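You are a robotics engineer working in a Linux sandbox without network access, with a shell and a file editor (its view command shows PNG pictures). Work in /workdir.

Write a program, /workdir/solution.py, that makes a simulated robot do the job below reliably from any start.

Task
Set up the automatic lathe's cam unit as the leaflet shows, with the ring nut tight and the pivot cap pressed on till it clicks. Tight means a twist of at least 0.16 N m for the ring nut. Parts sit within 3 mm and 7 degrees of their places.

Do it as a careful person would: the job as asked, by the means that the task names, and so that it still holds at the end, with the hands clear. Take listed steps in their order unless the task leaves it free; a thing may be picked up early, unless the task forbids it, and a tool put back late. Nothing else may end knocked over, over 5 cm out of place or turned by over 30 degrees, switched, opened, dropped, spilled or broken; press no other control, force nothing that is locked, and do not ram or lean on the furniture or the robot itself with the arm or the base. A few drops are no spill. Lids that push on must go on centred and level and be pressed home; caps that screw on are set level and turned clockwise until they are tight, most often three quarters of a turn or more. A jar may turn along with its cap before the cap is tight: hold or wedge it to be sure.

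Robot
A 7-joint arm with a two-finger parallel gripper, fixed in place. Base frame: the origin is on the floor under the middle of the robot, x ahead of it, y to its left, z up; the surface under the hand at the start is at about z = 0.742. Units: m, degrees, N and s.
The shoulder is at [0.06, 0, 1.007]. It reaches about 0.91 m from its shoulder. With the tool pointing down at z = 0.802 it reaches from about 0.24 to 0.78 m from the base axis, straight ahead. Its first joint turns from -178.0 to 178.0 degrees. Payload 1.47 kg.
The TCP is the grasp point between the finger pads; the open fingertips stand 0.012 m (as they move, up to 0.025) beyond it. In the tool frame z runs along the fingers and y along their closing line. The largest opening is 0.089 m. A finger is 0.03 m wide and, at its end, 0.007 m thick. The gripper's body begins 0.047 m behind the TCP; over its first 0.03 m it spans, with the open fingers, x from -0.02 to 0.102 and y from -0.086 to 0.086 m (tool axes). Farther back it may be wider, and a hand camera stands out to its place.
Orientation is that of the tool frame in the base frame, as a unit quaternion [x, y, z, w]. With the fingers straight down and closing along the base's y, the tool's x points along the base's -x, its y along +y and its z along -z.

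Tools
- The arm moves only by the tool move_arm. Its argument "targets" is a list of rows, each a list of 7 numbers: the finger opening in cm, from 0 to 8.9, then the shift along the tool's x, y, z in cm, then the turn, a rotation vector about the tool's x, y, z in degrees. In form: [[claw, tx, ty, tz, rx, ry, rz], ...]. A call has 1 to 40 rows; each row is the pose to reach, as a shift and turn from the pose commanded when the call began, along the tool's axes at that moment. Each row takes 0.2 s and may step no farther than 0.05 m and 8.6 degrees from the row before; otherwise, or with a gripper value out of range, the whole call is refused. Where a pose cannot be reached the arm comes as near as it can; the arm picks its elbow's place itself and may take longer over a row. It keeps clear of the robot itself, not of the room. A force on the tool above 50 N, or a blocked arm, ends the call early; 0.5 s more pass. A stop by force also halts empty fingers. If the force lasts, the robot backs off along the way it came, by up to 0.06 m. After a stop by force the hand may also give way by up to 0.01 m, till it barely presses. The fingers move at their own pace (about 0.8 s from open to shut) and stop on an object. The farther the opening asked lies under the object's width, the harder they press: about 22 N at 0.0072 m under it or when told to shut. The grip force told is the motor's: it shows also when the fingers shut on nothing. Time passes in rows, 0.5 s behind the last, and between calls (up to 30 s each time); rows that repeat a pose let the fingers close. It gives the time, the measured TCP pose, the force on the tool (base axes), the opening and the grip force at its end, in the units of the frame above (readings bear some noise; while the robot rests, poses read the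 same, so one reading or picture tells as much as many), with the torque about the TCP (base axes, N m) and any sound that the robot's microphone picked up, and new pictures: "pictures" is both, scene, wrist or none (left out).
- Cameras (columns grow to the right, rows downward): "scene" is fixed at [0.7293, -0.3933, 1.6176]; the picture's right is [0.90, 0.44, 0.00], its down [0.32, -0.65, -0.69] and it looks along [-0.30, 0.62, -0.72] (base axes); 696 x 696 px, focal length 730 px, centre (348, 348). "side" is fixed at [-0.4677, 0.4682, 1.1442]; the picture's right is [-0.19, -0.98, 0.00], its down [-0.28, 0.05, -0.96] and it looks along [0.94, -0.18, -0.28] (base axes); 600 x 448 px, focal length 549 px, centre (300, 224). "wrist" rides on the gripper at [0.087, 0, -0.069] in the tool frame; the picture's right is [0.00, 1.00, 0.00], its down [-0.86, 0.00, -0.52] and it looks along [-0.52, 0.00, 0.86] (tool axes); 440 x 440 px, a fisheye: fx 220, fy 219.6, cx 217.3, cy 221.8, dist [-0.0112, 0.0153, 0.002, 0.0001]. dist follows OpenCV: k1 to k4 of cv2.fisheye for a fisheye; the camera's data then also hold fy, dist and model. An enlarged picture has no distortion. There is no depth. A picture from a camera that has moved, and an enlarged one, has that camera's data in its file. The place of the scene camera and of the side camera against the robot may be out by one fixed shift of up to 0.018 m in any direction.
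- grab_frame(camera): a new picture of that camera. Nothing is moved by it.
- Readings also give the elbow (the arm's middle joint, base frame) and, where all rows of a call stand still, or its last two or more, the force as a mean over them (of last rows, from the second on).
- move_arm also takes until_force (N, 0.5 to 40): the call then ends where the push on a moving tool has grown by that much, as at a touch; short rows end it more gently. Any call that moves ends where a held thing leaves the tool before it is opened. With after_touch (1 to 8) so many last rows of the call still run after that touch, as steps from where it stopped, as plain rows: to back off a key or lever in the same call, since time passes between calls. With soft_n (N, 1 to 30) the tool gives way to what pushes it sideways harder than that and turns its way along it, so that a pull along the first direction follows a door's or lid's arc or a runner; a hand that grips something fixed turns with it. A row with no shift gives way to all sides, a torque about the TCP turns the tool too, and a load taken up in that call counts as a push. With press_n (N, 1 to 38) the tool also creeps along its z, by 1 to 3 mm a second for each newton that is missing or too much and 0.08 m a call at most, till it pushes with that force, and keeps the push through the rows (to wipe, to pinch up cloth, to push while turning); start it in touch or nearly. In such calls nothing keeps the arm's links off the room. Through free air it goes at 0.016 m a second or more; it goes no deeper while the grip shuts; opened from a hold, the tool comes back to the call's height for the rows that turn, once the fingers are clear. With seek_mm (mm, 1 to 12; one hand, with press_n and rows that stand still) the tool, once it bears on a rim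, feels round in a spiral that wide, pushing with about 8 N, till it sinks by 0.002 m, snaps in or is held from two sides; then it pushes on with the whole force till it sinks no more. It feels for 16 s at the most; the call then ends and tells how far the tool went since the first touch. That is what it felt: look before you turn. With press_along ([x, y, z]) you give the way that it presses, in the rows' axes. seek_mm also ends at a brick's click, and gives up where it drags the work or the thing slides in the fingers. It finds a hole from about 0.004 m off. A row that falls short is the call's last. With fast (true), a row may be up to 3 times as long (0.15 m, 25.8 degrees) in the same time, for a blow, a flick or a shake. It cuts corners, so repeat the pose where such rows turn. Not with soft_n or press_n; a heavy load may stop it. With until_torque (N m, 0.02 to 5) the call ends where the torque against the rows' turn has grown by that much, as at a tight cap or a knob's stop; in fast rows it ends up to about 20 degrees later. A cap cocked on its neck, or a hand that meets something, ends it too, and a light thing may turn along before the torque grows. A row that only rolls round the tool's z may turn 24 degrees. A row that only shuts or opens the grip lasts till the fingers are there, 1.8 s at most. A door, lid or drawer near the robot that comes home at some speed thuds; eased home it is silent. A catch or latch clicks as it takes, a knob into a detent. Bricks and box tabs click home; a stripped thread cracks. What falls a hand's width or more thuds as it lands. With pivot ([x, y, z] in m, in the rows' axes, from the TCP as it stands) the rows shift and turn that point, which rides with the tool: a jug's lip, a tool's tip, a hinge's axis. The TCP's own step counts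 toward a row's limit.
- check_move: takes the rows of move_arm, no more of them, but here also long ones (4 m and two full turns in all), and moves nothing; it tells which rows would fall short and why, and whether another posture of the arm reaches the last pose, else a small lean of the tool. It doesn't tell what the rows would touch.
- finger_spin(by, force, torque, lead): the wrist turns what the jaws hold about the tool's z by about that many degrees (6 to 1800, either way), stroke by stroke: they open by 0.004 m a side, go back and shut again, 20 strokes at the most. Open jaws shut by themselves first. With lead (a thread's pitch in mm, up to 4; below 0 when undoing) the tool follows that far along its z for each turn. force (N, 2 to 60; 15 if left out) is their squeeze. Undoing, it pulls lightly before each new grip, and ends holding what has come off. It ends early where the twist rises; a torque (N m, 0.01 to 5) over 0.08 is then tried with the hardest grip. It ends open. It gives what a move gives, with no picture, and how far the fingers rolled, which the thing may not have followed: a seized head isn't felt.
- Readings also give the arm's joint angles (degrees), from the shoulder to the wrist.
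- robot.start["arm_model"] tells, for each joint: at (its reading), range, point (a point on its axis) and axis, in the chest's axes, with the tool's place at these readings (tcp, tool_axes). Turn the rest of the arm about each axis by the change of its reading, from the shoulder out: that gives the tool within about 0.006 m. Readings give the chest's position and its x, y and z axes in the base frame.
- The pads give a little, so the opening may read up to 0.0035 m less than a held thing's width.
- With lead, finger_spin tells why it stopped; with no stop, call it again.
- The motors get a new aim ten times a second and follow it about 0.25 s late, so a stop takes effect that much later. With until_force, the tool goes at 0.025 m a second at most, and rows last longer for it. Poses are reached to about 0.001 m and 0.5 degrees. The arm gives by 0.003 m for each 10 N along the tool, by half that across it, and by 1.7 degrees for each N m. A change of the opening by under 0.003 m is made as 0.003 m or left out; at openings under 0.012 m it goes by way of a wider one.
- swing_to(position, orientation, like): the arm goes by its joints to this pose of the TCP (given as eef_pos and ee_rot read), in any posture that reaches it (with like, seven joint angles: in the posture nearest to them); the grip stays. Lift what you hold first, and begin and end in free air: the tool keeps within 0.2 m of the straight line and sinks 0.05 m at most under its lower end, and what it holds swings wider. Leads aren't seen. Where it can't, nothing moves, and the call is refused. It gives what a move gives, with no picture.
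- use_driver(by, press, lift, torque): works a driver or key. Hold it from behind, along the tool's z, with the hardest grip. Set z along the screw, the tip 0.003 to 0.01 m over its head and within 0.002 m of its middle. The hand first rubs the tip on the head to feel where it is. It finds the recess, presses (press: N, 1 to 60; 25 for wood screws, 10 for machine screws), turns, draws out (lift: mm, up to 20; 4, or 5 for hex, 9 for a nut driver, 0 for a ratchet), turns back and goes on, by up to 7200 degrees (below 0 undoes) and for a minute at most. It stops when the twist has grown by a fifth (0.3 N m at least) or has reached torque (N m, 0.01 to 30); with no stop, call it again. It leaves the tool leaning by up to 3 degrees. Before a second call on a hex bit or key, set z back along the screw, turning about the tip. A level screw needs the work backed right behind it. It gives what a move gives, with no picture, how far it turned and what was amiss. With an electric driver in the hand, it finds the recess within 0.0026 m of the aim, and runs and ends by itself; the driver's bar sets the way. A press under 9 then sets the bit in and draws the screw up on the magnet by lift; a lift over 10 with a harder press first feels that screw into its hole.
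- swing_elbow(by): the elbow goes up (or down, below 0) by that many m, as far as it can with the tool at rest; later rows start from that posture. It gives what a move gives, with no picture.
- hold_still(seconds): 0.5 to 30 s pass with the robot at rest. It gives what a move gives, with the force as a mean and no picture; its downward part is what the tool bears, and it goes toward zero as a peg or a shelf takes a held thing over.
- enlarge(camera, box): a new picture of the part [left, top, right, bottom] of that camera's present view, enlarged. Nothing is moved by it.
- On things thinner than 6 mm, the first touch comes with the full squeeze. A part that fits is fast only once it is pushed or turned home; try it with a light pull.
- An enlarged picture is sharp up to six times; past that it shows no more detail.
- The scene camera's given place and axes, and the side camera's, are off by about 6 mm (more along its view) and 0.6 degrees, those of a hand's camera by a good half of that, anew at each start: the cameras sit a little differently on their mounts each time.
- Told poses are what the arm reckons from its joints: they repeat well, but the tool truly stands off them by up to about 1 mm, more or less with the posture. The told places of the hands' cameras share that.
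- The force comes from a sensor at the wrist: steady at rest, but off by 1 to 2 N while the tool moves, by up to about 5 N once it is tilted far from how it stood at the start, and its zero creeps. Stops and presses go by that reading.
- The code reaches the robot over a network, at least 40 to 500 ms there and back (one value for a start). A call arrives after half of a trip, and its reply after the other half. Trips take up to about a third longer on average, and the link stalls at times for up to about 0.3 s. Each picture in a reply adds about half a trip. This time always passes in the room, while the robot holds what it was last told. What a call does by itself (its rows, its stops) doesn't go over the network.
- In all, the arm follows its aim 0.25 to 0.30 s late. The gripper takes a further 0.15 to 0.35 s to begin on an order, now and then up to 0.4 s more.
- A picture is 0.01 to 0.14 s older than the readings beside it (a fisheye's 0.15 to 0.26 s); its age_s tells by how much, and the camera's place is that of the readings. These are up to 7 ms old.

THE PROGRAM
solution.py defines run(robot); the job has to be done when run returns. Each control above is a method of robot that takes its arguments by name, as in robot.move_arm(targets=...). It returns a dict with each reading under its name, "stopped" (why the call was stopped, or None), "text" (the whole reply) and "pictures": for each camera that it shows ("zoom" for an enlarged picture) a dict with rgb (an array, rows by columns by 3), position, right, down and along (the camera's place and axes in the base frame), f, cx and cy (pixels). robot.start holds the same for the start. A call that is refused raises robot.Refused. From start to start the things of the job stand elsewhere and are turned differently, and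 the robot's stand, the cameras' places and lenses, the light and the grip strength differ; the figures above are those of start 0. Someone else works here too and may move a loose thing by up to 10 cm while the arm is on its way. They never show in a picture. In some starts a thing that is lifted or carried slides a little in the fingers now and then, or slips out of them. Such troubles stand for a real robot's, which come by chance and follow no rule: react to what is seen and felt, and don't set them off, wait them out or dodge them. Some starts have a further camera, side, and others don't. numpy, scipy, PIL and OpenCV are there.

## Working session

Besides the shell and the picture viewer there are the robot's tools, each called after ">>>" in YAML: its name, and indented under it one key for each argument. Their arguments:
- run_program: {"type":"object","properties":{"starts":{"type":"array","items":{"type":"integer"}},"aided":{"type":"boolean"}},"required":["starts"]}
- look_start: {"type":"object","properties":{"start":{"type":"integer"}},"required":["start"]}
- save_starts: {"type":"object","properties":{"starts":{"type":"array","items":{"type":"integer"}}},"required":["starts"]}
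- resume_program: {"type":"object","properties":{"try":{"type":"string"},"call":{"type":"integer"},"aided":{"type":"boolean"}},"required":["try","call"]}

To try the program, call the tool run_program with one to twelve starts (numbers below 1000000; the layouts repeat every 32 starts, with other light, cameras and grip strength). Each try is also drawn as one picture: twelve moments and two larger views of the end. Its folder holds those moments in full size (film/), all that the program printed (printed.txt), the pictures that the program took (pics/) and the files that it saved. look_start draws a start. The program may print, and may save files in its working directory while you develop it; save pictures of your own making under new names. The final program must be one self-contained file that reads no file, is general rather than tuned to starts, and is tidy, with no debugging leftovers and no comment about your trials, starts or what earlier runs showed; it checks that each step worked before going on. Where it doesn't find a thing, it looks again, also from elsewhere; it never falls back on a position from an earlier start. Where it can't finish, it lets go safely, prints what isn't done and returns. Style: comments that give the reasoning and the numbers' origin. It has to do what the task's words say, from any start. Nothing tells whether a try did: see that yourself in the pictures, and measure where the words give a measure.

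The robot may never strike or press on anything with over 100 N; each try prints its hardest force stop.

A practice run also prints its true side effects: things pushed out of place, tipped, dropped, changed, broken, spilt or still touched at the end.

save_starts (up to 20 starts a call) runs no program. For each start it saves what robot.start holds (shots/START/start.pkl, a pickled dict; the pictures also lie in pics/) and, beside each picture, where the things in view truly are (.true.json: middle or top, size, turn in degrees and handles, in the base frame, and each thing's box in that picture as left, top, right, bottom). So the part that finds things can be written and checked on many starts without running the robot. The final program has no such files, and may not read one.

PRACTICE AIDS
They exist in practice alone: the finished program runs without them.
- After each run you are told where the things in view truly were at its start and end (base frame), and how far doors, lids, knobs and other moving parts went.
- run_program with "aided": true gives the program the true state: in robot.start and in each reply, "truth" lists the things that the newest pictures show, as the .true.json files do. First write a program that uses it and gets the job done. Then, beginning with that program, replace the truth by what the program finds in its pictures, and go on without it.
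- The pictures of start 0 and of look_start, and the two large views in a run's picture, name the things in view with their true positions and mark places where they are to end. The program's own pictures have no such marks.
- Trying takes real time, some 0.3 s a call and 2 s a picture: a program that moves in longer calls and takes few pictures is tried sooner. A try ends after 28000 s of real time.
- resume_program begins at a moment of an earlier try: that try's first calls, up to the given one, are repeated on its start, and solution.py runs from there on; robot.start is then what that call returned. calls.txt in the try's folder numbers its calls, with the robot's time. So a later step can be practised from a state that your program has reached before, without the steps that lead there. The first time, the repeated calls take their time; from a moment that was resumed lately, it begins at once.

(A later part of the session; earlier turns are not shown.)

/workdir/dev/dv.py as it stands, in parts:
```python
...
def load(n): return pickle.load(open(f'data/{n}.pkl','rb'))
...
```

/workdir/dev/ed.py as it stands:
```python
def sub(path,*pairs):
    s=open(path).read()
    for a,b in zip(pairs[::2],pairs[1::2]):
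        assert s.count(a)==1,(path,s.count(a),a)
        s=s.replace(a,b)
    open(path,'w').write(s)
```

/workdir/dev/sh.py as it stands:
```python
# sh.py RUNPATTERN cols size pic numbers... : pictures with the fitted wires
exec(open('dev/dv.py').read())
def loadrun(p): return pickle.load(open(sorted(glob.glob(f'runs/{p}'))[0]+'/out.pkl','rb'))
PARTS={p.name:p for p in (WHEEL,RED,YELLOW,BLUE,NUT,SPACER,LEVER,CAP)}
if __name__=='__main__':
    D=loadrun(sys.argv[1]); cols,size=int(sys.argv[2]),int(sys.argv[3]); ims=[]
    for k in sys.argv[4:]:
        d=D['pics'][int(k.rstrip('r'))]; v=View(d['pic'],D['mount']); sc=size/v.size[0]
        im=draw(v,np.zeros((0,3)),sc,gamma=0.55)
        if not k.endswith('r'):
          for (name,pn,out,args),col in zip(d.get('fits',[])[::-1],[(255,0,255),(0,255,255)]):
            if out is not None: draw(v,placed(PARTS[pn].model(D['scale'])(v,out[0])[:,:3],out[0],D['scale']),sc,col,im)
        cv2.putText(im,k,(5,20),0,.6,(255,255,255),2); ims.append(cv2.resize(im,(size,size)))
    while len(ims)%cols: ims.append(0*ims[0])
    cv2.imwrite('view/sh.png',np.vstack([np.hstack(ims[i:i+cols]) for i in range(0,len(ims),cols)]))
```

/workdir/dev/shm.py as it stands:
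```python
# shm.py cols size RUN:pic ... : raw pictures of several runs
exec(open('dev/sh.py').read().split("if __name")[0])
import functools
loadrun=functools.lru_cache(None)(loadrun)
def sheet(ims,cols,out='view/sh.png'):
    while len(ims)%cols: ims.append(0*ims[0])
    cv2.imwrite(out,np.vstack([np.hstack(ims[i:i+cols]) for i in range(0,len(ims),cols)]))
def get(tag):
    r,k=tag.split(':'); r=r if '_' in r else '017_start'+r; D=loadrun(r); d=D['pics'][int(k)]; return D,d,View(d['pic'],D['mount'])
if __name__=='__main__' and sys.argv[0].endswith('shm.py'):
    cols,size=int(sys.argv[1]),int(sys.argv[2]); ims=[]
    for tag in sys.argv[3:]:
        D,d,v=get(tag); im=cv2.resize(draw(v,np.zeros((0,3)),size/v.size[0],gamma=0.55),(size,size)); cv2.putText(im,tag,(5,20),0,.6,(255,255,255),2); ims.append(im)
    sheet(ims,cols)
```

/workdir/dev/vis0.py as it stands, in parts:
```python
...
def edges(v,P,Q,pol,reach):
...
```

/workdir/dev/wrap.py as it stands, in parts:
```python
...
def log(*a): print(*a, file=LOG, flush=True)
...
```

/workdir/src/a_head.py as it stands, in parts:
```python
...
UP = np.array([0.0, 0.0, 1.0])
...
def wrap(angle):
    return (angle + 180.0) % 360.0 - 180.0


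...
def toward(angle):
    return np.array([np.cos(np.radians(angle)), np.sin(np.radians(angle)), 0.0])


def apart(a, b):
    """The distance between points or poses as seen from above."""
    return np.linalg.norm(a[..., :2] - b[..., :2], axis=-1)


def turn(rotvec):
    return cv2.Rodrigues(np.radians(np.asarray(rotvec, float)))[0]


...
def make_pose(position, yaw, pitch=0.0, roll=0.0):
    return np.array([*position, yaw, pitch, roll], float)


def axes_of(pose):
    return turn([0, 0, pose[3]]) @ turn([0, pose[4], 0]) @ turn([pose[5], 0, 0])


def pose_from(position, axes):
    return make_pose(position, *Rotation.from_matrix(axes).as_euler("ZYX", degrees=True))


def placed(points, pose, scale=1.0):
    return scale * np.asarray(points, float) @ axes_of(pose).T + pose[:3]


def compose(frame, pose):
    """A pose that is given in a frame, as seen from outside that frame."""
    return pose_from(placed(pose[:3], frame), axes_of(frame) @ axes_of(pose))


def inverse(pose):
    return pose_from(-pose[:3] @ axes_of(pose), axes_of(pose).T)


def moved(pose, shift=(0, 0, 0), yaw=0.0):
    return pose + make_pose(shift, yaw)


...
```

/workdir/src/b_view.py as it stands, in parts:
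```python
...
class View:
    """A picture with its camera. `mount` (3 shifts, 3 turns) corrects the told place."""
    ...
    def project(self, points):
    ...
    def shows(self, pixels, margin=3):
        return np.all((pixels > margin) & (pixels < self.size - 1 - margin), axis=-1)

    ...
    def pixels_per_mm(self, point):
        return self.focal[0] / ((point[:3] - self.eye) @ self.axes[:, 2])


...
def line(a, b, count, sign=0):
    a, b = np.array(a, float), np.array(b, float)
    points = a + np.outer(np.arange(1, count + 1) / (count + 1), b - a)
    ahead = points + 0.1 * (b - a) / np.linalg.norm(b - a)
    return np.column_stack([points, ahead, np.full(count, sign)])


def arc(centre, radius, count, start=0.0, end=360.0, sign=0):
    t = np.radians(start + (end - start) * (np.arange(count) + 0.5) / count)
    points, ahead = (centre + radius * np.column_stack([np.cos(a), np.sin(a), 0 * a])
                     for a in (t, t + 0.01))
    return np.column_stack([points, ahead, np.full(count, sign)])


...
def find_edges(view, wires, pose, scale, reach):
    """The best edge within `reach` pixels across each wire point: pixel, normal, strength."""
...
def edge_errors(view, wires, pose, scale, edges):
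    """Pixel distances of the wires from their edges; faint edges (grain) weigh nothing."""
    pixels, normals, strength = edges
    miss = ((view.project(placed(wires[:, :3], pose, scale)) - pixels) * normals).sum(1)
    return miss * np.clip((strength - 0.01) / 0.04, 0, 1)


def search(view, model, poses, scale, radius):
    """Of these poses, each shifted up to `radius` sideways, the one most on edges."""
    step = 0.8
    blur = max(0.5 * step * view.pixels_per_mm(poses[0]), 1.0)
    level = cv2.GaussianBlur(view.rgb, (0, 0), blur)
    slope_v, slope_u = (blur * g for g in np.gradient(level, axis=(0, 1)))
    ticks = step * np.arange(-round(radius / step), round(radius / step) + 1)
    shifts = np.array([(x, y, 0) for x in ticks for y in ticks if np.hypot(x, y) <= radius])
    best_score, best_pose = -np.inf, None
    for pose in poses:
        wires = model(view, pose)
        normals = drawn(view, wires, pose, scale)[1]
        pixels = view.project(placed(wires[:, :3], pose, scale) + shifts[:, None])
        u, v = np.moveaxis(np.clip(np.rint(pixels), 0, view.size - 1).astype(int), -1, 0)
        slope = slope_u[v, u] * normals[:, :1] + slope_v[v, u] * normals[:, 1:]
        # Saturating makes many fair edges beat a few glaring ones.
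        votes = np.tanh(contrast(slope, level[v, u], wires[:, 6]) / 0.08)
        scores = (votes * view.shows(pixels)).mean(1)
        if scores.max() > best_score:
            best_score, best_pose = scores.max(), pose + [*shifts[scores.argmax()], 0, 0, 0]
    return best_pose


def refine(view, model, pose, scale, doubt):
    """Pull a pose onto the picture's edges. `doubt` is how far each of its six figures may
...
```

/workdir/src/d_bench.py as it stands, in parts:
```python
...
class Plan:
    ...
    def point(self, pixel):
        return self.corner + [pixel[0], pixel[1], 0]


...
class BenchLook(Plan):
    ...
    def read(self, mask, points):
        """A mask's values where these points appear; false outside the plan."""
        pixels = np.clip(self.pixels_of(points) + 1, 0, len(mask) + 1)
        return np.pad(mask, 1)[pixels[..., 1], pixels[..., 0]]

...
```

```bash
cd /workdir && cat > src/c2_parts.py <<'E'
# ---------------------------------------------------------------- the parts

# A part is a few convex pieces, each given by its corners, and the wires that show on its
# upper and its lower faces. Its frame has its origin under its bore; seated, its axes are
# those of the unit.

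def lathe(*profile, x=0.0):
    """A round piece with this profile of (radius, height)."""
    return np.vstack([arc([x, 0, z], radius, 48)[:, :3] for radius, z in profile])


def drum(radius, low, high, chamfer=0.0, x=0.0):
    return lathe((radius - chamfer, low), (radius, low + chamfer),
                 (radius, high - chamfer), (radius - chamfer, high), x=x)


def block(xs, ys, zs):
    return np.array([(x, y, z) for x in xs for y in ys for z in zs], float)


def cam_pieces(*lobes):
    """Hub, base circle and lobes; a lobe's radius runs evenly between its (angle, radius)."""
    pieces = [drum(15.3, 5.0, 15.0), drum(20.4, 0, 5.0)]
    for angles, radii in (zip(*lobe) for lobe in lobes):
        steps = np.union1d(angles, np.arange(angles[0], angles[-1], 6))
        pieces.append(np.array([np.interp(a, angles, radii) * toward(a) + z * UP
                                for a in steps for z in (0, 5.0)]))
    return pieces


def keyed_bore(z):
    return np.vstack([arc(z * UP, 9.65, 36, -42, 222), line((-6.2, -6.9, z), (6.2, -6.9, z), 12)])


def keyed_top(z):
    """A keyed hub's rim, its D-shaped bore, and the white mark on the flat's side. The mark
    has no sign, as shining brass can be brighter than it."""
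    mark = [line((x, -15.0, z), (x, -7.4, z), 10) for x in (-1.0, 1.0)]
    return np.vstack([arc(z * UP, 15.3, 48), keyed_bore(z), *mark])


def silhouette(eye, pieces, spacing):
    """Wires along the outline that convex pieces make together, as seen from `eye`."""
    axes = np.linalg.svd(eye[None])[2].T        # the first one lies along the line of sight
    hulls = []
    for corners in pieces:
        seen = (corners - eye) @ axes
        flat = np.float32(np.linalg.norm(eye) * seen[:, 1:] / seen[:, :1])
        order = cv2.convexHull(flat, returnPoints=False)[:, 0]
        hulls.append(np.hstack([flat, corners])[np.append(order, order[0])])
    wires = []
    for hull in hulls:
        run = np.append(0, np.cumsum(apart(hull[1:], hull[:-1])))
        stops = np.arange(spacing / 2, run[-1] - 0.1, spacing)
        here, ahead = (np.column_stack([np.interp(stops + lead, run, c) for c in hull.T])
                       for lead in (0, 0.1))
        outer = np.ones(len(stops), bool)
        for other in (h for h in hulls if h is not hull):
            inward = np.diff(other[:, 1::-1], axis=0) * [-1, 1]
            outer &= np.any(here[:, :2] @ inward.T < (other[1:, :2] * inward).sum(1), axis=1)
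        wires.append(np.column_stack([here[:, 2:], ahead[:, 2:], 0 * stops])[outer])
    return np.vstack(wires)


@dataclass(eq=False)
class Part:
    name: str
    pieces: list
    top: np.ndarray
    underside: np.ndarray
    width: float        # across the round hub, where it is held
    hold: float         # the fingertips' height over its foot: clear of disc or bench
    rests: tuple        # pitch and roll of the ways it can lie on the bench, upright first
    round: bool = False

    def __post_init__(self):
        self.corners = np.vstack(self.pieces)
        self.height = self.corners[:, 2].max()
        self.span = np.hypot(*self.corners[:, :2].T).max()

    def model(self, scale):
        """The wire model as search() and refine() want it."""
        def wires(view, pose):
            eye = (view.eye - pose[:3]) @ axes_of(pose) / scale
            # A face that is seen at under 15 degrees shows too little.
            faces = [face for face, up in ((self.top, 1), (self.underside, -1))
                     if up * (eye[2] - face[0, 2]) > 0.26 * np.linalg.norm(eye)]
            return np.vstack([silhouette(eye, self.pieces, np.sqrt(self.span) / 3), *faces])
        return wires

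    def resting(self, point, scale, *angles):
        """Its pose with these angles, its middle over the point and its lowest corner as
        high as the point."""
        pose = make_pose(0 * UP, *angles)
        middle = placed(self.height / 2 * UP, pose, scale)
        return moved(pose, point[:3] - [*middle[:2], placed(self.corners, pose, scale)[:, 2].min()])


FACES = ((0, 0), (0, 180))
FACES_AND_SIDE = (*FACES, (0, 90))
WHEEL = Part("worm wheel", [drum(15.3, 7.8, 16.6), drum(25.3, 0, 7.8, 0.5)],
             keyed_top(16.6), keyed_bore(0), 30.2, 9.8, FACES)
RED, YELLOW, BLUE = (
    Part(name, cam_pieces(*lobes), keyed_top(15.0), keyed_bore(0), 30.2, 7.0, FACES)
    for name, *lobes in (
        ("red cam", [(20, 20.4), (165, 35.9), (181, 20.4)]),
        ("yellow cam", [(5, 20.4), (50, 32.4), (125, 32.4), (170, 20.4)]),
        ("blue cam", [(-5, 20.4), (28, 32.5), (34, 32.5), (85, 22.3)],
         [(100, 22.3), (152, 32.6), (157, 32.6), (196, 20.4)])))
NUT = Part("ring nut", [drum(14.8, 3.0, 15.0, 0.6), drum(9.1, 0, 3.0, 0.5)],
           arc(14.0 * UP, 5.85, 20, sign=-1),
           np.vstack([arc(0 * UP, 9.0, 20), arc(1.0 * UP, 5.85, 20, sign=1)]),
           29.6, 4.0, FACES_AND_SIDE, round=True)
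SPACER = Part("lever spacer", [drum(9.7, 0, 16.6, 0.6)],
              arc(15.6 * UP, 4.85, 20, sign=-1), arc(1.0 * UP, 4.85, 20, sign=1),
              19.3, 6.0, ((0, 0), (0, 90)), round=True)
CAP = Part("pivot cap", [lathe((8.4, 0), (8.8, 0.4), (8.8, 14.8), (5.6, 17.5))],
           arc(17.5 * UP, 5.6, 12), arc(0 * UP, 4.85, 20, sign=1),
           17.5, 3.5, FACES_AND_SIDE, round=True)
# Hub, roller, arm, fork and its tines. On its back a lever may dip by 10 at the roller.
LEVER = Part("follower lever",
             [drum(9.7, 0, 15.0, 0.6), drum(7.9, 0.3, 5.9, 0.5, x=-50.0),
              block((-46, 0), (-5.5, 5.5), (0.5, 5.1)), block((0, 30.2), (-6.8, 6.8), (0.5, 5.1)),
              *(block((29, 43.5), (3.25 * side, 6.9 * side), (0.5, 5.1)) for side in (1, -1))],
             np.vstack([arc(14.0 * UP, 4.85, 16, sign=-1), arc([-50.0, 0, 7.1], 2.75, 10)]),
             arc(1.0 * UP, 4.85, 16, sign=1),
             19.3, 3.5, (*FACES_AND_SIDE, (0, -90), (-10, 180)))


def fit_part(view, model, guesses, scale, radius, doubt):
    """The best pose within `radius` of one of the guesses, and its share of seen edges."""
    if len(guesses) * radius ** 2 > 1000:
        guess = search(view, model, guesses, scale, radius, step=1.6)
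        guesses, radius = [moved(guess, yaw=a) for a in range(-3, 4)], 2.4
    return refine(view, model, search(view, model, guesses, scale, radius), scale, doubt)


def fit_resting(view, part, near, scale, radius):
    """The pose and share of a part near that pose on the bench, whichever way it lies."""
    fits = []
    for pitch, roll in part.rests:
        if part is LEVER:
            yaws = [near[3] + a + b for a in (0, 180) for b in range(-9, 10, 3)]
        else:
            yaws = [0] if part.round and roll != 90 else range(0, 360, 6)
        guesses = [part.resting(near, scale, yaw, pitch, roll) for yaw in yaws]
        fits.append(fit_part(view, part.model(scale), guesses, scale, radius, LYING))
    return fits


LYING = np.array([5, 5, 0.02, 10, 0.05, 0.05])    # how far the six figures of a pose may be off


E
cat > /tmp/e.py <<'E'
import sys; sys.path.insert(0,'dev')
from ed import sub
sub('src/b_view.py','def search(view, model, poses, scale, radius):','def search(view, model, poses, scale, radius, step=0.8):','    step = 0.8\n','')
E
python3 /tmp/e.py
cat > dev/mk.py <<'E'
# collects close views with their old fits into data/fits.pkl
exec(open('dev/shm.py').read())
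out=[]
for r in sorted(glob.glob('runs/01[3457]_*')):
    try: D=loadrun(r[5:])
    except Exception: continue
    for k,d in enumerate(D['pics']):
        for name,pn,o,args in d.get('fits',[])[-1:]:
            if o is None or not d['truth']: continue
            p=np.array(o[0],float); 
            t=min(d['truth'],key=lambda t:np.linalg.norm(1000*np.array(t['centre'])-p[:3]-8*UP))
            out.append(dict(tag=f'{r[5:]}:{k}',kind=name,part=pn,pose=p,share=o[1],pic=d['pic'],mount=D['mount'],scale=D['scale'],bench=D['bench'],unit=D['unit'],frame=d['frame'],t=t,gap=d['gap']))
    if r[5:8]=='017':
        import re
        for l in open(r+'/log.txt'):
            m=re.match(r'DROP (.*) from.* to \[(.*)\] tilt (\S+) pic(\d+)',l)
            if m:
                for k in int(m[4])+np.array([0,2,4]):
                    d=D['pics'][k]; c=placed(np.array(m[2].split(),float),D['unit'])-(D['unit'][2]-D['bench'])*UP
                    T=D['pics'][k+1]['truth'] or d['truth']
                    if not T: continue
                    t=min(T,key=lambda t:np.linalg.norm(1000*np.array(t['centre'])-c))
                    out.append(dict(tag=f'{r[5:]}:{k}',kind='drop',part=m[1],pose=make_pose([*c[:2],D['bench']],t['yaw']),share=0,pic=d['pic'],mount=D['mount'],scale=D['scale'],bench=D['bench'],unit=D['unit'],frame=d['frame'],t=t,gap=d['gap']))
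    loadrun.cache_clear()
pickle.dump(out,open('data/fits.pkl','wb'))
import collections; print(collections.Counter((o['kind'],o['part']) for o in out))
E
python3 dev/mk.py; nproc
```

```text
Counter({('fit_on_bench', 'follower lever'): 201, ('fit_in_hand', 'follower lever'): 107, ('fit_on_bench', 'red cam'): 76, ('fit_on_bench', 'yellow cam'): 75, ('fit_on_bench', 'blue cam'): 74, ('fit_on_bench', 'ring nut'): 74, ('fit_on_bench', 'worm wheel'): 72, ('fit_on_bench', 'lever spacer'): 61, ('fit_on_bench', 'pivot cap'): 48, ('check_seat', 'follower lever'): 47, ('fit_in_hand', 'blue cam'): 46, ('fit_in_hand', 'ring nut'): 46, ('fit_in_hand', 'worm wheel'): 45, ('fit_in_hand', 'red cam'): 43, ('fit_in_hand', 'lever spacer'): 41, ('fit_in_hand', 'yellow cam'): 40, ('drop', 'follower lever'): 33, ('fit_in_hand', 'pivot cap'): 28, ('check_seat', 'yellow cam'): 20, ('check_seat', 'worm wheel'): 19, ('check_seat', 'red cam'): 19, ('check_seat', 'blue cam'): 19, ('check_seat', 'lever spacer'): 16, ('drop', 'worm wheel'): 15, ('drop', 'red cam'): 15, ('drop', 'pivot cap'): 15, ('drop', 'yellow cam'): 15, ('drop', 'lever spacer'): 15, ('check_seat', 'pivot cap'): 14, ('check_seat', 'ring nut'): 14, ('drop', 'blue cam'): 12, ('drop', 'ring nut'): 12})
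2
```

```bash
cd /workdir && cat > dev/tune.py <<'E'
exec(open('dev/shm.py').read())
F=pickle.load(open('data/fits.pkl','rb'))
def flat(o): return o['kind']=='fit_on_bench' and o['t']['tilt']==0 and abs(1000*o['t']['centre'][2]-o['bench']-8.5)<3 and o['share']>.55
def prep(part,n=36):
    S=[o for o in F if o['part']==part.name and flat(o)]; S=S[::max(1,len(S)//n)|1]; out=[]
    for o in S:
        v=View(o['pic'],o['mount']); p,sh=refine(v,part.model(o['scale']),make_pose(o['pose'][:3],o['pose'][3]),o['scale'],LYING); out.append((v,p,o['scale'],sh))
    for o in F:
        if o['part']==part.name and o['kind']=='drop' and o['t']['tilt'] in(90,180):
            v=View(o['pic'],o['mount']); p,sh=max(fit_resting(v,part,o['pose'],o['scale'],10),key=lambda f:f[1])
            if sh>.6: out.append((v,p,o['scale'],sh))
    return out
def score(part,S):
    tot=[]
    for v,p,s,_ in S:
        w=part.model(s)(v,p); k=v.pixels_per_mm(p); e=find_edges(v,w,p,s,max(1.5,.7*k))
        r=lambda x:edge_errors(v,w,p+[x[0],x[1],x[3],x[2],0,0],s,e)/k
        r0=r(np.zeros(4)); J=np.column_stack([(r(.01*d)-r0)/.01 for d in np.eye(4)]); x=np.zeros(4)
        for _ in range(5):
            W=1/(1+((r0+J@x)/.15)**2); x=-np.linalg.solve(J.T@(W[:,None]*J)+np.diag([.01,.01,.01,.3]),J.T@(W*r0))
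        tot.append(np.mean((e[2]>.02)/(1+((r0+J@x)/.15)**2)))
    return np.mean(tot)
def mk(name,q):
    P=PARTS[name]; a=(P.width,P.hold,P.rests,P.round)
    if P is NUT: return Part(name,[lathe((q['r']-q['c0'],q['z0']),(q['r'],q['z0']+q['c0']),(q['r'],q['h']-q['c']),(q['r']-q['c'],q['h'])),drum(q['rc'],0,3,.5)],arc(q['zb']*UP,q['rb'],20,sign=-1),np.vstack([arc(q['zu']*UP,q['ru'],20),arc(q['zb0']*UP,q['rb0'],20,sign=1)]),*a)
    if P is SPACER: return Part(name,[drum(q['r'],0,q['h'],q['c'])],arc(q['zb']*UP,q['rb'],20,sign=-1),arc((q['h']-q['zb'])*UP,q['rb'],20,sign=1),*a)
    if P is CAP: return Part(name,[lathe((q['r']-q['c'],0),(q['r'],q['c']),(q['r'],q['z1']),(q['rt'],q['h']))],arc(q['h']*UP,q['rt'],12),arc(0*UP,q['rb'],20,sign=1),*a)
    if P is WHEEL: return Part(name,[drum(q['rh'],7,q['h']),drum(q['r'],q['z0'],q['z1'],.0)],np.vstack([arc(q['h']*UP,q['rh'],48),keyed_top(q['h'])[48:]]),keyed_bore(0),*a)
    if P is YELLOW:
        pcs=[p*[1,1,(q['z1']-q['z0'])/5]+q['z0']*UP for p in P.pieces[1:]]
        return Part(name,[drum(q['rh'],5,q['h'])]+pcs,np.vstack([arc(q['h']*UP,q['rh'],48),keyed_top(q['h'])[48:]]),keyed_bore(0),*a)
    if P is LEVER:
        z=(q['z0'],q['z1'])
        return Part(name,[drum(q['r'],0,15.0,q['c']),drum(q['rr'],q['rz0'],q['rz1'],0.5,x=q['rx']),block((-46,0),(-q['wa'],q['wa']),z),block((0,q['xf']),(-q['wf']+.05,q['wf']-.05),z),*(block((29,q['xe']),(q['wi']*sd,q['wf']*sd),z) for sd in(1,-1))],np.vstack([arc(q['zb']*UP,q['rb'],16,sign=-1),arc([q['rx'],0,7.1],2.75,10)]),arc(1.*UP,q['rb'],16,sign=1),*a)
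Q={'ring nut':dict(r=14.8,c=.6,c0=.6,z0=3,h=15,rc=9.1,zb=14,rb=5.85,zu=0,ru=9,zb0=1,rb0=5.85),'lever spacer':dict(r=9.7,h=16.6,c=.6,zb=15.6,rb=4.85),
'pivot cap':dict(r=8.8,c=.4,z1=14.8,rt=5.6,h=17.5,rb=4.85),'worm wheel':dict(rh=15.3,h=16.6,r=25.3,z0=.5,z1=7.3),'yellow cam':dict(rh=15.3,h=15,z0=0,z1=5),
'follower lever':dict(r=9.7,c=.6,rr=7.9,rz0=.3,rz1=5.9,rx=-50,wa=5.5,wf=6.9,wi=3.25,xf=30.2,xe=43.5,z0=.5,z1=5.1,zb=14,rb=4.85)}
if sys.argv[0].endswith('tune.py'):
 for name in [n for n in Q if any(a in n for a in sys.argv[1:])]:
    q=Q[name]; S=prep(PARTS[name]); best=b0=score(mk(name,q),S)
    for step in (.4,.2,.2,.1,.1,.05):
        for k in q:
            for d in (step,-step):
                while (sc:=score(mk(name,{**q,k:q[k]+d}),S))>best+2e-4: best=sc; q[k]+=d
    print(name,len(S),np.percentile([s[3] for s in S],[0,10,50]),round(b0,3),round(best,3),{k:round(x,2) for k,x in q.items()},flush=True)
E
export OMP_NUM_THREADS=1; (timeout 560 python3 dev/tune.py nut spacer cap > /tmp/t1.txt 2>&1 &) ; timeout 560 python3 dev/tune.py wheel yellow follower; sleep 3; cat /tmp/t1.txt
```

```text
worm wheel 71 [0.49 0.51 0.58] 0.527 0.716 {'rh': 15.3, 'h': 15.9, 'r': 25.6, 'z0': -0.55, 'z1': 7.55}
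yellow cam 28 [0.81 0.84 0.92] 0.805 0.903 {'rh': 15.3, 'h': 14.45, 'z0': -0.3, 'z1': 5.3}
follower lever 49 [0.65 0.74 0.86] 0.585 0.622 {'r': 9.7, 'c': 0.6, 'rr': 8.3, 'rz0': 0.9, 'rz1': 5.3, 'rx': -50.0, 'wa': 5.5, 'wf': 6.95, 'wi': 3.25, 'xf': 30.4, 'xe': 43.35, 'z0': 0.4, 'z1': 5.25, 'zb': 14, 'rb': 4.8}
ring nut 72 [0.73 0.84 0.95] 0.714 0.813 {'r': 14.9, 'c': 0.55, 'c0': 1.75, 'z0': 3, 'h': 15, 'rc': 9.3, 'zb': 14.4, 'rb': 5.85, 'zu': 0.3, 'ru': 9.1, 'zb0': 1, 'rb0': 5.85}
lever spacer 63 [0.68 0.83 0.94] 0.743 0.785 {'r': 9.65, 'h': 16.85, 'c': 0.6, 'zb': 16.05, 'rb': 4.85}
pivot cap 60 [0.64 0.95 0.99] 0.916 0.929 {'r': 8.8, 'c': 0.45, 'z1': 14.8, 'rt': 5.55, 'h': 17.55, 'rb': 5.25}
```

```bash
cd /workdir && cat > /tmp/e.py <<'E'
import sys; sys.path.insert(0,'dev')
from ed import sub
sub('src/c2_parts.py','[drum(15.3, 5.0, 15.0), drum(20.4, 0, 5.0)]','[drum(15.3, 5.0, 15.0, 0.2), drum(20.4, 0, 5.6)]','for z in (0, 5.0)','for z in (0, 5.6)',
'[drum(15.3, 7.8, 16.6), drum(25.3, 0, 7.8, 0.5)]','[drum(15.3, 8.0, 16.6, 0.2), drum(25.6, 0, 8.1)]','keyed_top(16.6)','keyed_top(16.4)','keyed_top(15.0)','keyed_top(14.8)',
'[drum(14.8, 3.0, 15.0, 0.6), drum(9.1, 0, 3.0, 0.5)]','[drum(14.9, 4.1, 15.0, 0.6), drum(9.3, 0, 5.0, 0.5)]','arc(14.0 * UP, 5.85','arc(14.4 * UP, 5.85','arc(0 * UP, 9.0, 20)','arc(0.3 * UP, 9.1, 20)',
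'drum(9.7, 0, 16.6, 0.6)','drum(9.65, 0, 16.6, 0.5)','arc(15.6 * UP, 4.85, 20, sign=-1), arc(1.0 * UP, 4.85','arc(15.9 * UP, 4.85, 20, sign=-1), arc(0.7 * UP, 4.85',
'arc(0 * UP, 4.85, 20, sign=1)','arc(0 * UP, 5.25, 20, sign=1)','drum(7.9, 0.3, 5.9, 0.5, x=-50.0)','drum(8.3, 0.9, 5.3, 0.5, x=-50.0)','(0, 30.2)','(0, 30.4)','43.5)','43.4)')
s=open('src/c2_parts.py').read().replace('(0.5, 5.1)','(0.4, 5.2)'); open('src/c2_parts.py','w').write(s)
E
python3 /tmp/e.py; cat > /tmp/a.py <<'E'
exec(open('dev/tune.py').read())
import collections
R=collections.defaultdict(list); T=collections.defaultdict(list)
for i,o in enumerate(F):
    if o['kind']=='drop' or (o['kind']=='fit_on_bench' and flat(o) and i%3==0):
        part=PARTS[o['part']]; v=View(o['pic'],o['mount']); t0=time.time()
        fits=fit_resting(v,part,moved(o['pose'],(3,-3,0),2),o['scale'],14); T[part.name].append(time.time()-t0)
        sh=np.array([f[1] for f in fits]); z=1000*o['t']['centre'][2]-o['bench']
        if o['kind']=='drop': R[(part.name,o['t']['tilt'],round(z))].append((o['tag'],sh))
        else: R[(part.name,0,0)].append((o['tag'],sh))
for k in sorted(R):
    S=np.array([r[1] for r in R[k]])
    if k[2]==0: m=S[:,0]-S[:,1:].max(1); print(k,len(S),'upright',np.percentile(S[:,0],[0,10,50]),'others max',S[:,1:].max(0),'margin',m.min().round(2),R[k][m.argmin()][0],'t',np.mean(T[k[0]]).round(1))
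    else: print(k,R[k][0][0][9:],*S)
E
OMP_NUM_THREADS=1 python3 /tmp/a.py
```

```text
('blue cam', 0, 0) 30 upright [0.89 0.91 0.94] others max [0.61] margin 0.3 017_start9:68 t 1.3
('blue cam', 26, 32) 4:49 [0.25 0.25] [0.24 0.22] [0.26 0.24]
('blue cam', 180, 8) 0:53 [0.28 0.97] [0.24 0.97] [0.21 0.96] [0.19 0.87] [0.3  0.93] [0.25 0.89] [0.14 0.95] [0.18 0.91] [0.22 0.95]
('follower lever', 0, 0) 60 upright [0.78 0.82 0.88] others max [0.76 0.6  0.55 0.7 ] margin 0.12 013_start9:49 t 0.7
('follower lever', 3, 26) 11:116 [0.57 0.59 0.48 0.36 0.72] [0.42 0.44 0.34 0.39 0.71] [0.54 0.39 0.43 0.38 0.42]
('follower lever', 90, 10) 11:87 [0.39 0.36 0.6  0.71 0.46] [0.45 0.44 0.67 0.67 0.51] [0.3  0.4  0.66 0.9  0.33] [0.39 0.32 0.81 0.58 0.32] [0.42 0.4  0.86 0.41 0.27] [0.38 0.34 0.86 0.41 0.43] [0.47 0.5  0.8  0.52 0.33] [0.45 0.45 0.82 0.65 0.46] [0.62 0.46 0.71 0.63 0.43]
('follower lever', 154, 29) 9:115 [0.45 0.55 0.46 0.55 0.51] [0.51 0.55 0.58 0.59 0.49] [0.55 0.52 0.47 0.61 0.66]
('follower lever', 170, 8) 0:106 [0.56 0.64 0.37 0.41 0.88] [0.5  0.69 0.36 0.49 0.93] [0.47 0.75 0.44 0.47 0.94] [0.55 0.63 0.42 0.28 0.87] [0.53 0.79 0.49 0.38 0.85] [0.47 0.7  0.43 0.42 0.94] [0.5  0.72 0.42 0.4  0.86] [0.53 0.65 0.32 0.36 0.89] [0.52 0.62 0.36 0.28 0.82] [0.47 0.7  0.37 0.35 0.82] [0.47 0.64 0.34 0.31 0.8 ] [0.45 0.62 0.32 0.28 0.82] [0.62 0.71 0.37 0.32 0.95] [0.41 0.62 0.43 0.44 0.92] [0.43 0.72 0.42 0.39 0.95]
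('follower lever', 180, 8) 9:126 [0.48 0.88 0.55 0.58 0.69] [0.62 0.82 0.51 0.51 0.61] [0.6  0.87 0.48 0.51 0.67]
('lever spacer', 0, 0) 20 upright [0.64 0.86 0.95] others max [0.71] margin 0.15 017_start0:78 t 0.4
('lever spacer', 0, 23) 9:104 [0.61 0.42] [0.66 0.41] [0.52 0.52]
('lever spacer', 0, 27) 4:71 [0.33 0.37] [0.31 0.45] [0.31 0.47]
('lever spacer', 2, 15) 13:69 [0.58 0.44] [0.54 0.32] [0.6  0.48]
('lever spacer', 90, 10) 7:70 [0.37 0.36] [0.33 0.77] [0.41 0.9 ]
('lever spacer', 90, 11) 11:76 [0.44 0.93] [0.3  0.87] [0.36 0.68]
('pivot cap', 0, 0) 16 upright [0.96 0.96 0.99] others max [0.8  0.76] margin 0.19 013_start9:69 t 0.4
('pivot cap', 90, 9) 13:134 [0.33 0.36 1.  ] [0.42 0.36 0.72] [0.29 0.25 1.  ] [0.44 0.37 0.65] [0.34 0.27 1.  ] [0.38 0.28 1.  ] [0.46 0.41 0.96] [0.42 0.37 1.  ] [0.41 0.3  0.89]
('pivot cap', 90, 10) 0:122 [0.48 0.46 0.97] [0.54 0.49 0.51] [0.53 0.48 0.68] [0.38 0.38 1.  ] [0.41 0.42 0.54] [0.47 0.49 0.67]
('red cam', 0, 0) 25 upright [0.84 0.89 0.94] others max [0.49] margin 0.46 017_start9:44 t 1.3
('red cam', 0, 23) 13:27 [0.35 0.25] [0.3  0.23] [0.3  0.29]
('red cam', 18, 15) 0:27 [0.27 0.42] [0.4  0.37] [0.35 0.35]
('red cam', 21, 18) 5:32 [0.3  0.29] [0.33 0.26] [0.3  0.21]
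('red cam', 167, 21) 7:27 [0.14 0.34] [0.22 0.43] [0.19 0.4 ]
('red cam', 180, 8) 4:27 [0.24 0.95] [0.17 0.96] [0.19 0.88]
('ring nut', 0, 0) 16 upright [0.87 0.9  0.96] others max [0.79 0.87] margin 0.1 015_start12:42 t 0.5
('ring nut', 90, 15) 4:60 [0.25 0.3  0.9 ] [0.39 0.38 0.92] [0.22 0.33 0.94]
('ring nut', 157, 28) 7:59 [0.42 0.44 0.6 ] [0.41 0.35 0.38] [0.46 0.53 0.36]
('ring nut', 180, 8) 0:64 [0.53 0.96 0.6 ] [0.56 0.97 0.66] [0.64 0.98 0.47] [0.59 0.97 0.67] [0.68 0.92 0.75] [0.74 0.95 0.7 ]
('worm wheel', 0, 0) 21 upright [0.72 0.73 0.8 ] others max [0.73] margin 0.1 017_start11:18 t 1.5
('worm wheel', 0, 23) 9:26 [0.41 0.43] [0.36 0.41] [0.38 0.47]
('worm wheel', 0, 24) 4:16 [0.25 0.3 ] [0.25 0.33] [0.31 0.41]
('worm wheel', 170, 11) 7:16 [0.2  0.48] [0.24 0.32] [0.22 0.41]
('worm wheel', 180, 9) 0:16 [0.21 0.8 ] [0.28 0.79] [0.23 0.78] [0.23 0.76] [0.33 0.85] [0.25 0.85]
('yellow cam', 0, 0) 24 upright [0.9  0.93 0.96] others max [0.76] margin 0.2 017_start9:57 t 1.3
('yellow cam', 20, 16) 4:38 [0.3 0.4] [0.31 0.22] [0.28 0.3 ]
('yellow cam', 143, 31) 11:43 [0.26 0.29] [0.23 0.24] [0.17 0.25]
('yellow cam', 170, 9) 2:31 [0.21 0.48] [0.25 0.52] [0.26 0.55]
('yellow cam', 180, 7) 7:38 [0.29 0.92] [0.18 0.97] [0.26 0.97]
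('yellow cam', 180, 23) 13:38 [0.22 0.31] [0.19 0.29] [0.2  0.35]
```

```bash
cd /workdir && cat > /tmp/a.py <<'E'
exec(open('dev/tune.py').read())
import collections
FLIP=np.diag([1.,-1,-1])
def inhand(o,exp,doubt):
    part=PARTS[o['part']]; v=View(o['pic'],o['mount']); s=o['scale']; hand=pose_from(o['frame'][0],o['frame'][1]@FLIP); model=part.model(s)
    # work in the hand's frame
    v.eye=placed(v.eye,inverse(hand)); v.axes=axes_of(hand).T@v.axes
    def m(view,pose):
        w=model(view,pose); P=placed(w[:,:3],pose,s); return w[(np.abs(P[:,1])<part.width*s/2-MARG)&view.shows(view.project(P))]
    if exp is None:
        exp=compose(inverse(hand),make_pose(o['pose'][:3],o['pose'][3]))
        if part.round: exp=pose_from(exp[:3],axes_of(exp)@turn([0,0,-exp[3]]))
    g=search(v,m,[moved(exp,dz*UP,a) for dz in range(-8,7,2) if abs(dz)<=3*doubt[2] for a in ((0,) if part.round else (-6,-3,0,3,6))],s,9)
    p,sh=refine(v,m,g,s,np.array(doubt,float))
    return p,sh,placed(1000*np.array(o['t']['centre']),inverse(hand))
for MARG in (1,-1):
  R=collections.defaultdict(list); t0=time.time()
  for o in F:
    if o['kind']!='fit_in_hand' or o['t']['tilt']>20: continue
    if MARG<0 and not PARTS[o['part']].round: continue
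    if o['pose'][2]<o['bench']+5: ref=inhand(o,None,LYING)
    else:
        p,sh,t=inhand(o,ref[0],(3,3,3,5,3,3)); e=p-ref[0]; e[3]=wrap(e[3])*(not PARTS[o['part']].round); dt=t-ref[2]
        if np.abs(dt).max()>2 or o['t']['tilt']>1.5: print('slid',o['tag'],o['part'],e.round(1),round(sh,2),dt.round(1),o['t']['tilt'])
        else: R[o['part']].append([*e,sh])
  for k,v in R.items(): v=np.array(v); print(MARG,k,len(v),'rms',np.sqrt((v[:,:6]**2).mean(0)),'max',np.abs(v[:,:6]).max(0),'share',v[:,6].min().round(2),np.median(v[:,6]).round(2))
  print(time.time()-t0)
E
OMP_NUM_THREADS=1 python3 /tmp/a.py
```

```text
slid 014_start1:24 red cam [-1.9  0.4 -3.6 -1.5 -3.1  2. ] 1.0 [-2.7 -0.3 -4.5] 4
slid 014_start1:41 blue cam [-2.4  0.7 -4.1 -1.3  0.4 -0.2] 0.98 [-1.8 -0.4 -4.7] 1
slid 014_start1:74 follower lever [-0.1  0.  -0.2 -0.9 -3.1 -0.2] 0.94 [ 0.1 -0.4 -0.8] 3
slid 014_start6:18 worm wheel [ 0.  -0.1  0.6  0.1 -0.2  0.1] 0.84 [-2.2  0.5  0.9] 0
slid 014_start7:48 lever spacer [-0.4  0.4  0.2 -0.   0.9  0.3] 0.95 [-0.4 -2.1  0.3] 0
slid 014_start7:54 follower lever [-0.  -0.3 -0.1 -0.1 -0.1 -0. ] 0.94 [2.1 0.3 0.1] 0
slid 015_start12:15 worm wheel [ 0.   0.3 -5.2 -0.1 -0.1 -0.2] 0.88 [ 0.7 -0.  -4.2] 0
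slid 015_start12:80 follower lever [-0.6 -0.6 -0.5  0.2 -2.5  0.4] 0.91 [-0.4 -0.2  0.2] 3
slid 015_start3:18 worm wheel [-0.7  0.1 -5.3 -2.6  2.8  2.2] 0.9 [-2.6  0.6 -5.8] 3
slid 015_start3:29 red cam [-0.3 -0.  -1.   0.3 -2.1 -1.4] 0.98 [-1.2  0.9 -1.8] 2
slid 015_start3:50 blue cam [-3.   0.1 -2.5 -0.3 -0.2 -0.4] 0.98 [-3.5  0.6 -3.1] 0
slid 015_start8:18 worm wheel [ 0.4 -0.   0.6  0.  -0.1  0.2] 0.9 [-3.1  1.1 -0. ] 0
slid 015_start8:24 red cam [ 0.3  0.   0.6  0.1 -0.   0. ] 0.98 [4.6 3.  0.2] 0
slid 015_start8:30 yellow cam [ 0.   0.3  0.1  0.1 -0.   0. ] 1.0 [-4.2 -2.3  0. ] 0
slid 015_start8:46 blue cam [ 0.2  0.   0.5  0.1 -0.1  0. ] 1.0 [-5.5 -0.7  0.3] 0
slid 015_start8:66 lever spacer [ 0.9 -0.1  0.6 -0.   0.   0.3] 1.0 [-3.9  1.3 -0. ] 0
slid 015_start8:71 lever spacer [ 0.8  0.   0.9 -0.   0.7 -0.1] 0.95 [-1.2 -3.8 -0.1] 0
slid 015_start8:76 lever spacer [ 0.9  0.2  0.8 -0.   0.7 -0.2] 0.95 [ 0.1 -2.5  0.3] 0
slid 015_start8:90 follower lever [ 0.5  0.5  0.3 -0.  -0.3  0.4] 0.92 [-0.4 -2.5  0.2] 0
slid 015_start8:98 follower lever [ 0.3  0.   0.2 -0.  -0.1  0.3] 0.91 [ 4.8 -1.   1. ] 0
1 worm wheel 18 rms [0.52 0.34 0.57 0.15 0.15 0.17] max [1.15 0.8  1.26 0.38 0.31 0.35] share 0.81 0.87
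1 red cam 18 rms [0.33 0.35 0.38 0.11 0.15 0.14] max [0.75 0.9  0.84 0.26 0.3  0.22] share 0.98 1.0
1 yellow cam 19 rms [0.39 0.24 0.36 0.13 0.18 0.11] max [0.84 0.62 0.79 0.35 0.3  0.21] share 0.98 1.0
1 blue cam 18 rms [0.33 0.37 0.4  0.13 0.15 0.14] max [0.75 0.94 0.82 0.26 0.31 0.26] share 0.95 0.99
1 lever spacer 16 rms [0.52 0.27 0.76 0.   0.77 0.25] max [1.13 0.7  1.14 0.   1.42 0.44] share 0.88 0.93
1 follower lever 46 rms [1.26 0.27 1.04 0.17 0.35 0.55] max [5.36 0.9  4.72 0.72 1.32 1.96] share 0.76 0.9
1 pivot cap 14 rms [0.46 0.2  0.41 0.   0.45 0.12] max [0.89 0.44 0.8  0.   0.82 0.25] share 0.98 1.0
1 ring nut 14 rms [0.61 0.17 0.58 0.   0.61 0.21] max [1.09 0.26 1.21 0.   0.96 0.48] share 0.99 1.0
81.28401398658752
slid 014_start7:48 lever spacer [-0.4  0.4  0.2 -0.   0.7  0.1] 0.93 [-0.4 -2.1  0.3] 0
slid 015_start8:66 lever spacer [ 1.4 -0.1  1.  -0.  -0.   0. ] 0.93 [-3.9  1.3 -0. ] 0
slid 015_start8:71 lever spacer [ 1.1  0.   1.2 -0.   0.8 -0. ] 0.88 [-1.2 -3.8 -0.1] 0
slid 015_start8:76 lever spacer [ 1.2  0.2  1.3  0.   0.7 -0.3] 0.92 [ 0.1 -2.5  0.3] 0
-1 lever spacer 16 rms [0.75 0.26 1.01 0.   0.78 0.5 ] max [1.64 0.7  1.92 0.   1.33 1.29] share 0.76 0.86
-1 pivot cap 14 rms [0.64 0.2  0.62 0.   0.28 0.16] max [1.29 0.41 1.41 0.   0.74 0.49] share 0.87 0.94
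-1 ring nut 14 rms [0.66 0.17 0.63 0.   0.71 0.23] max [1.17 0.29 1.31 0.   0.93 0.6 ] share 0.9 0.94
7.083395481109619
```

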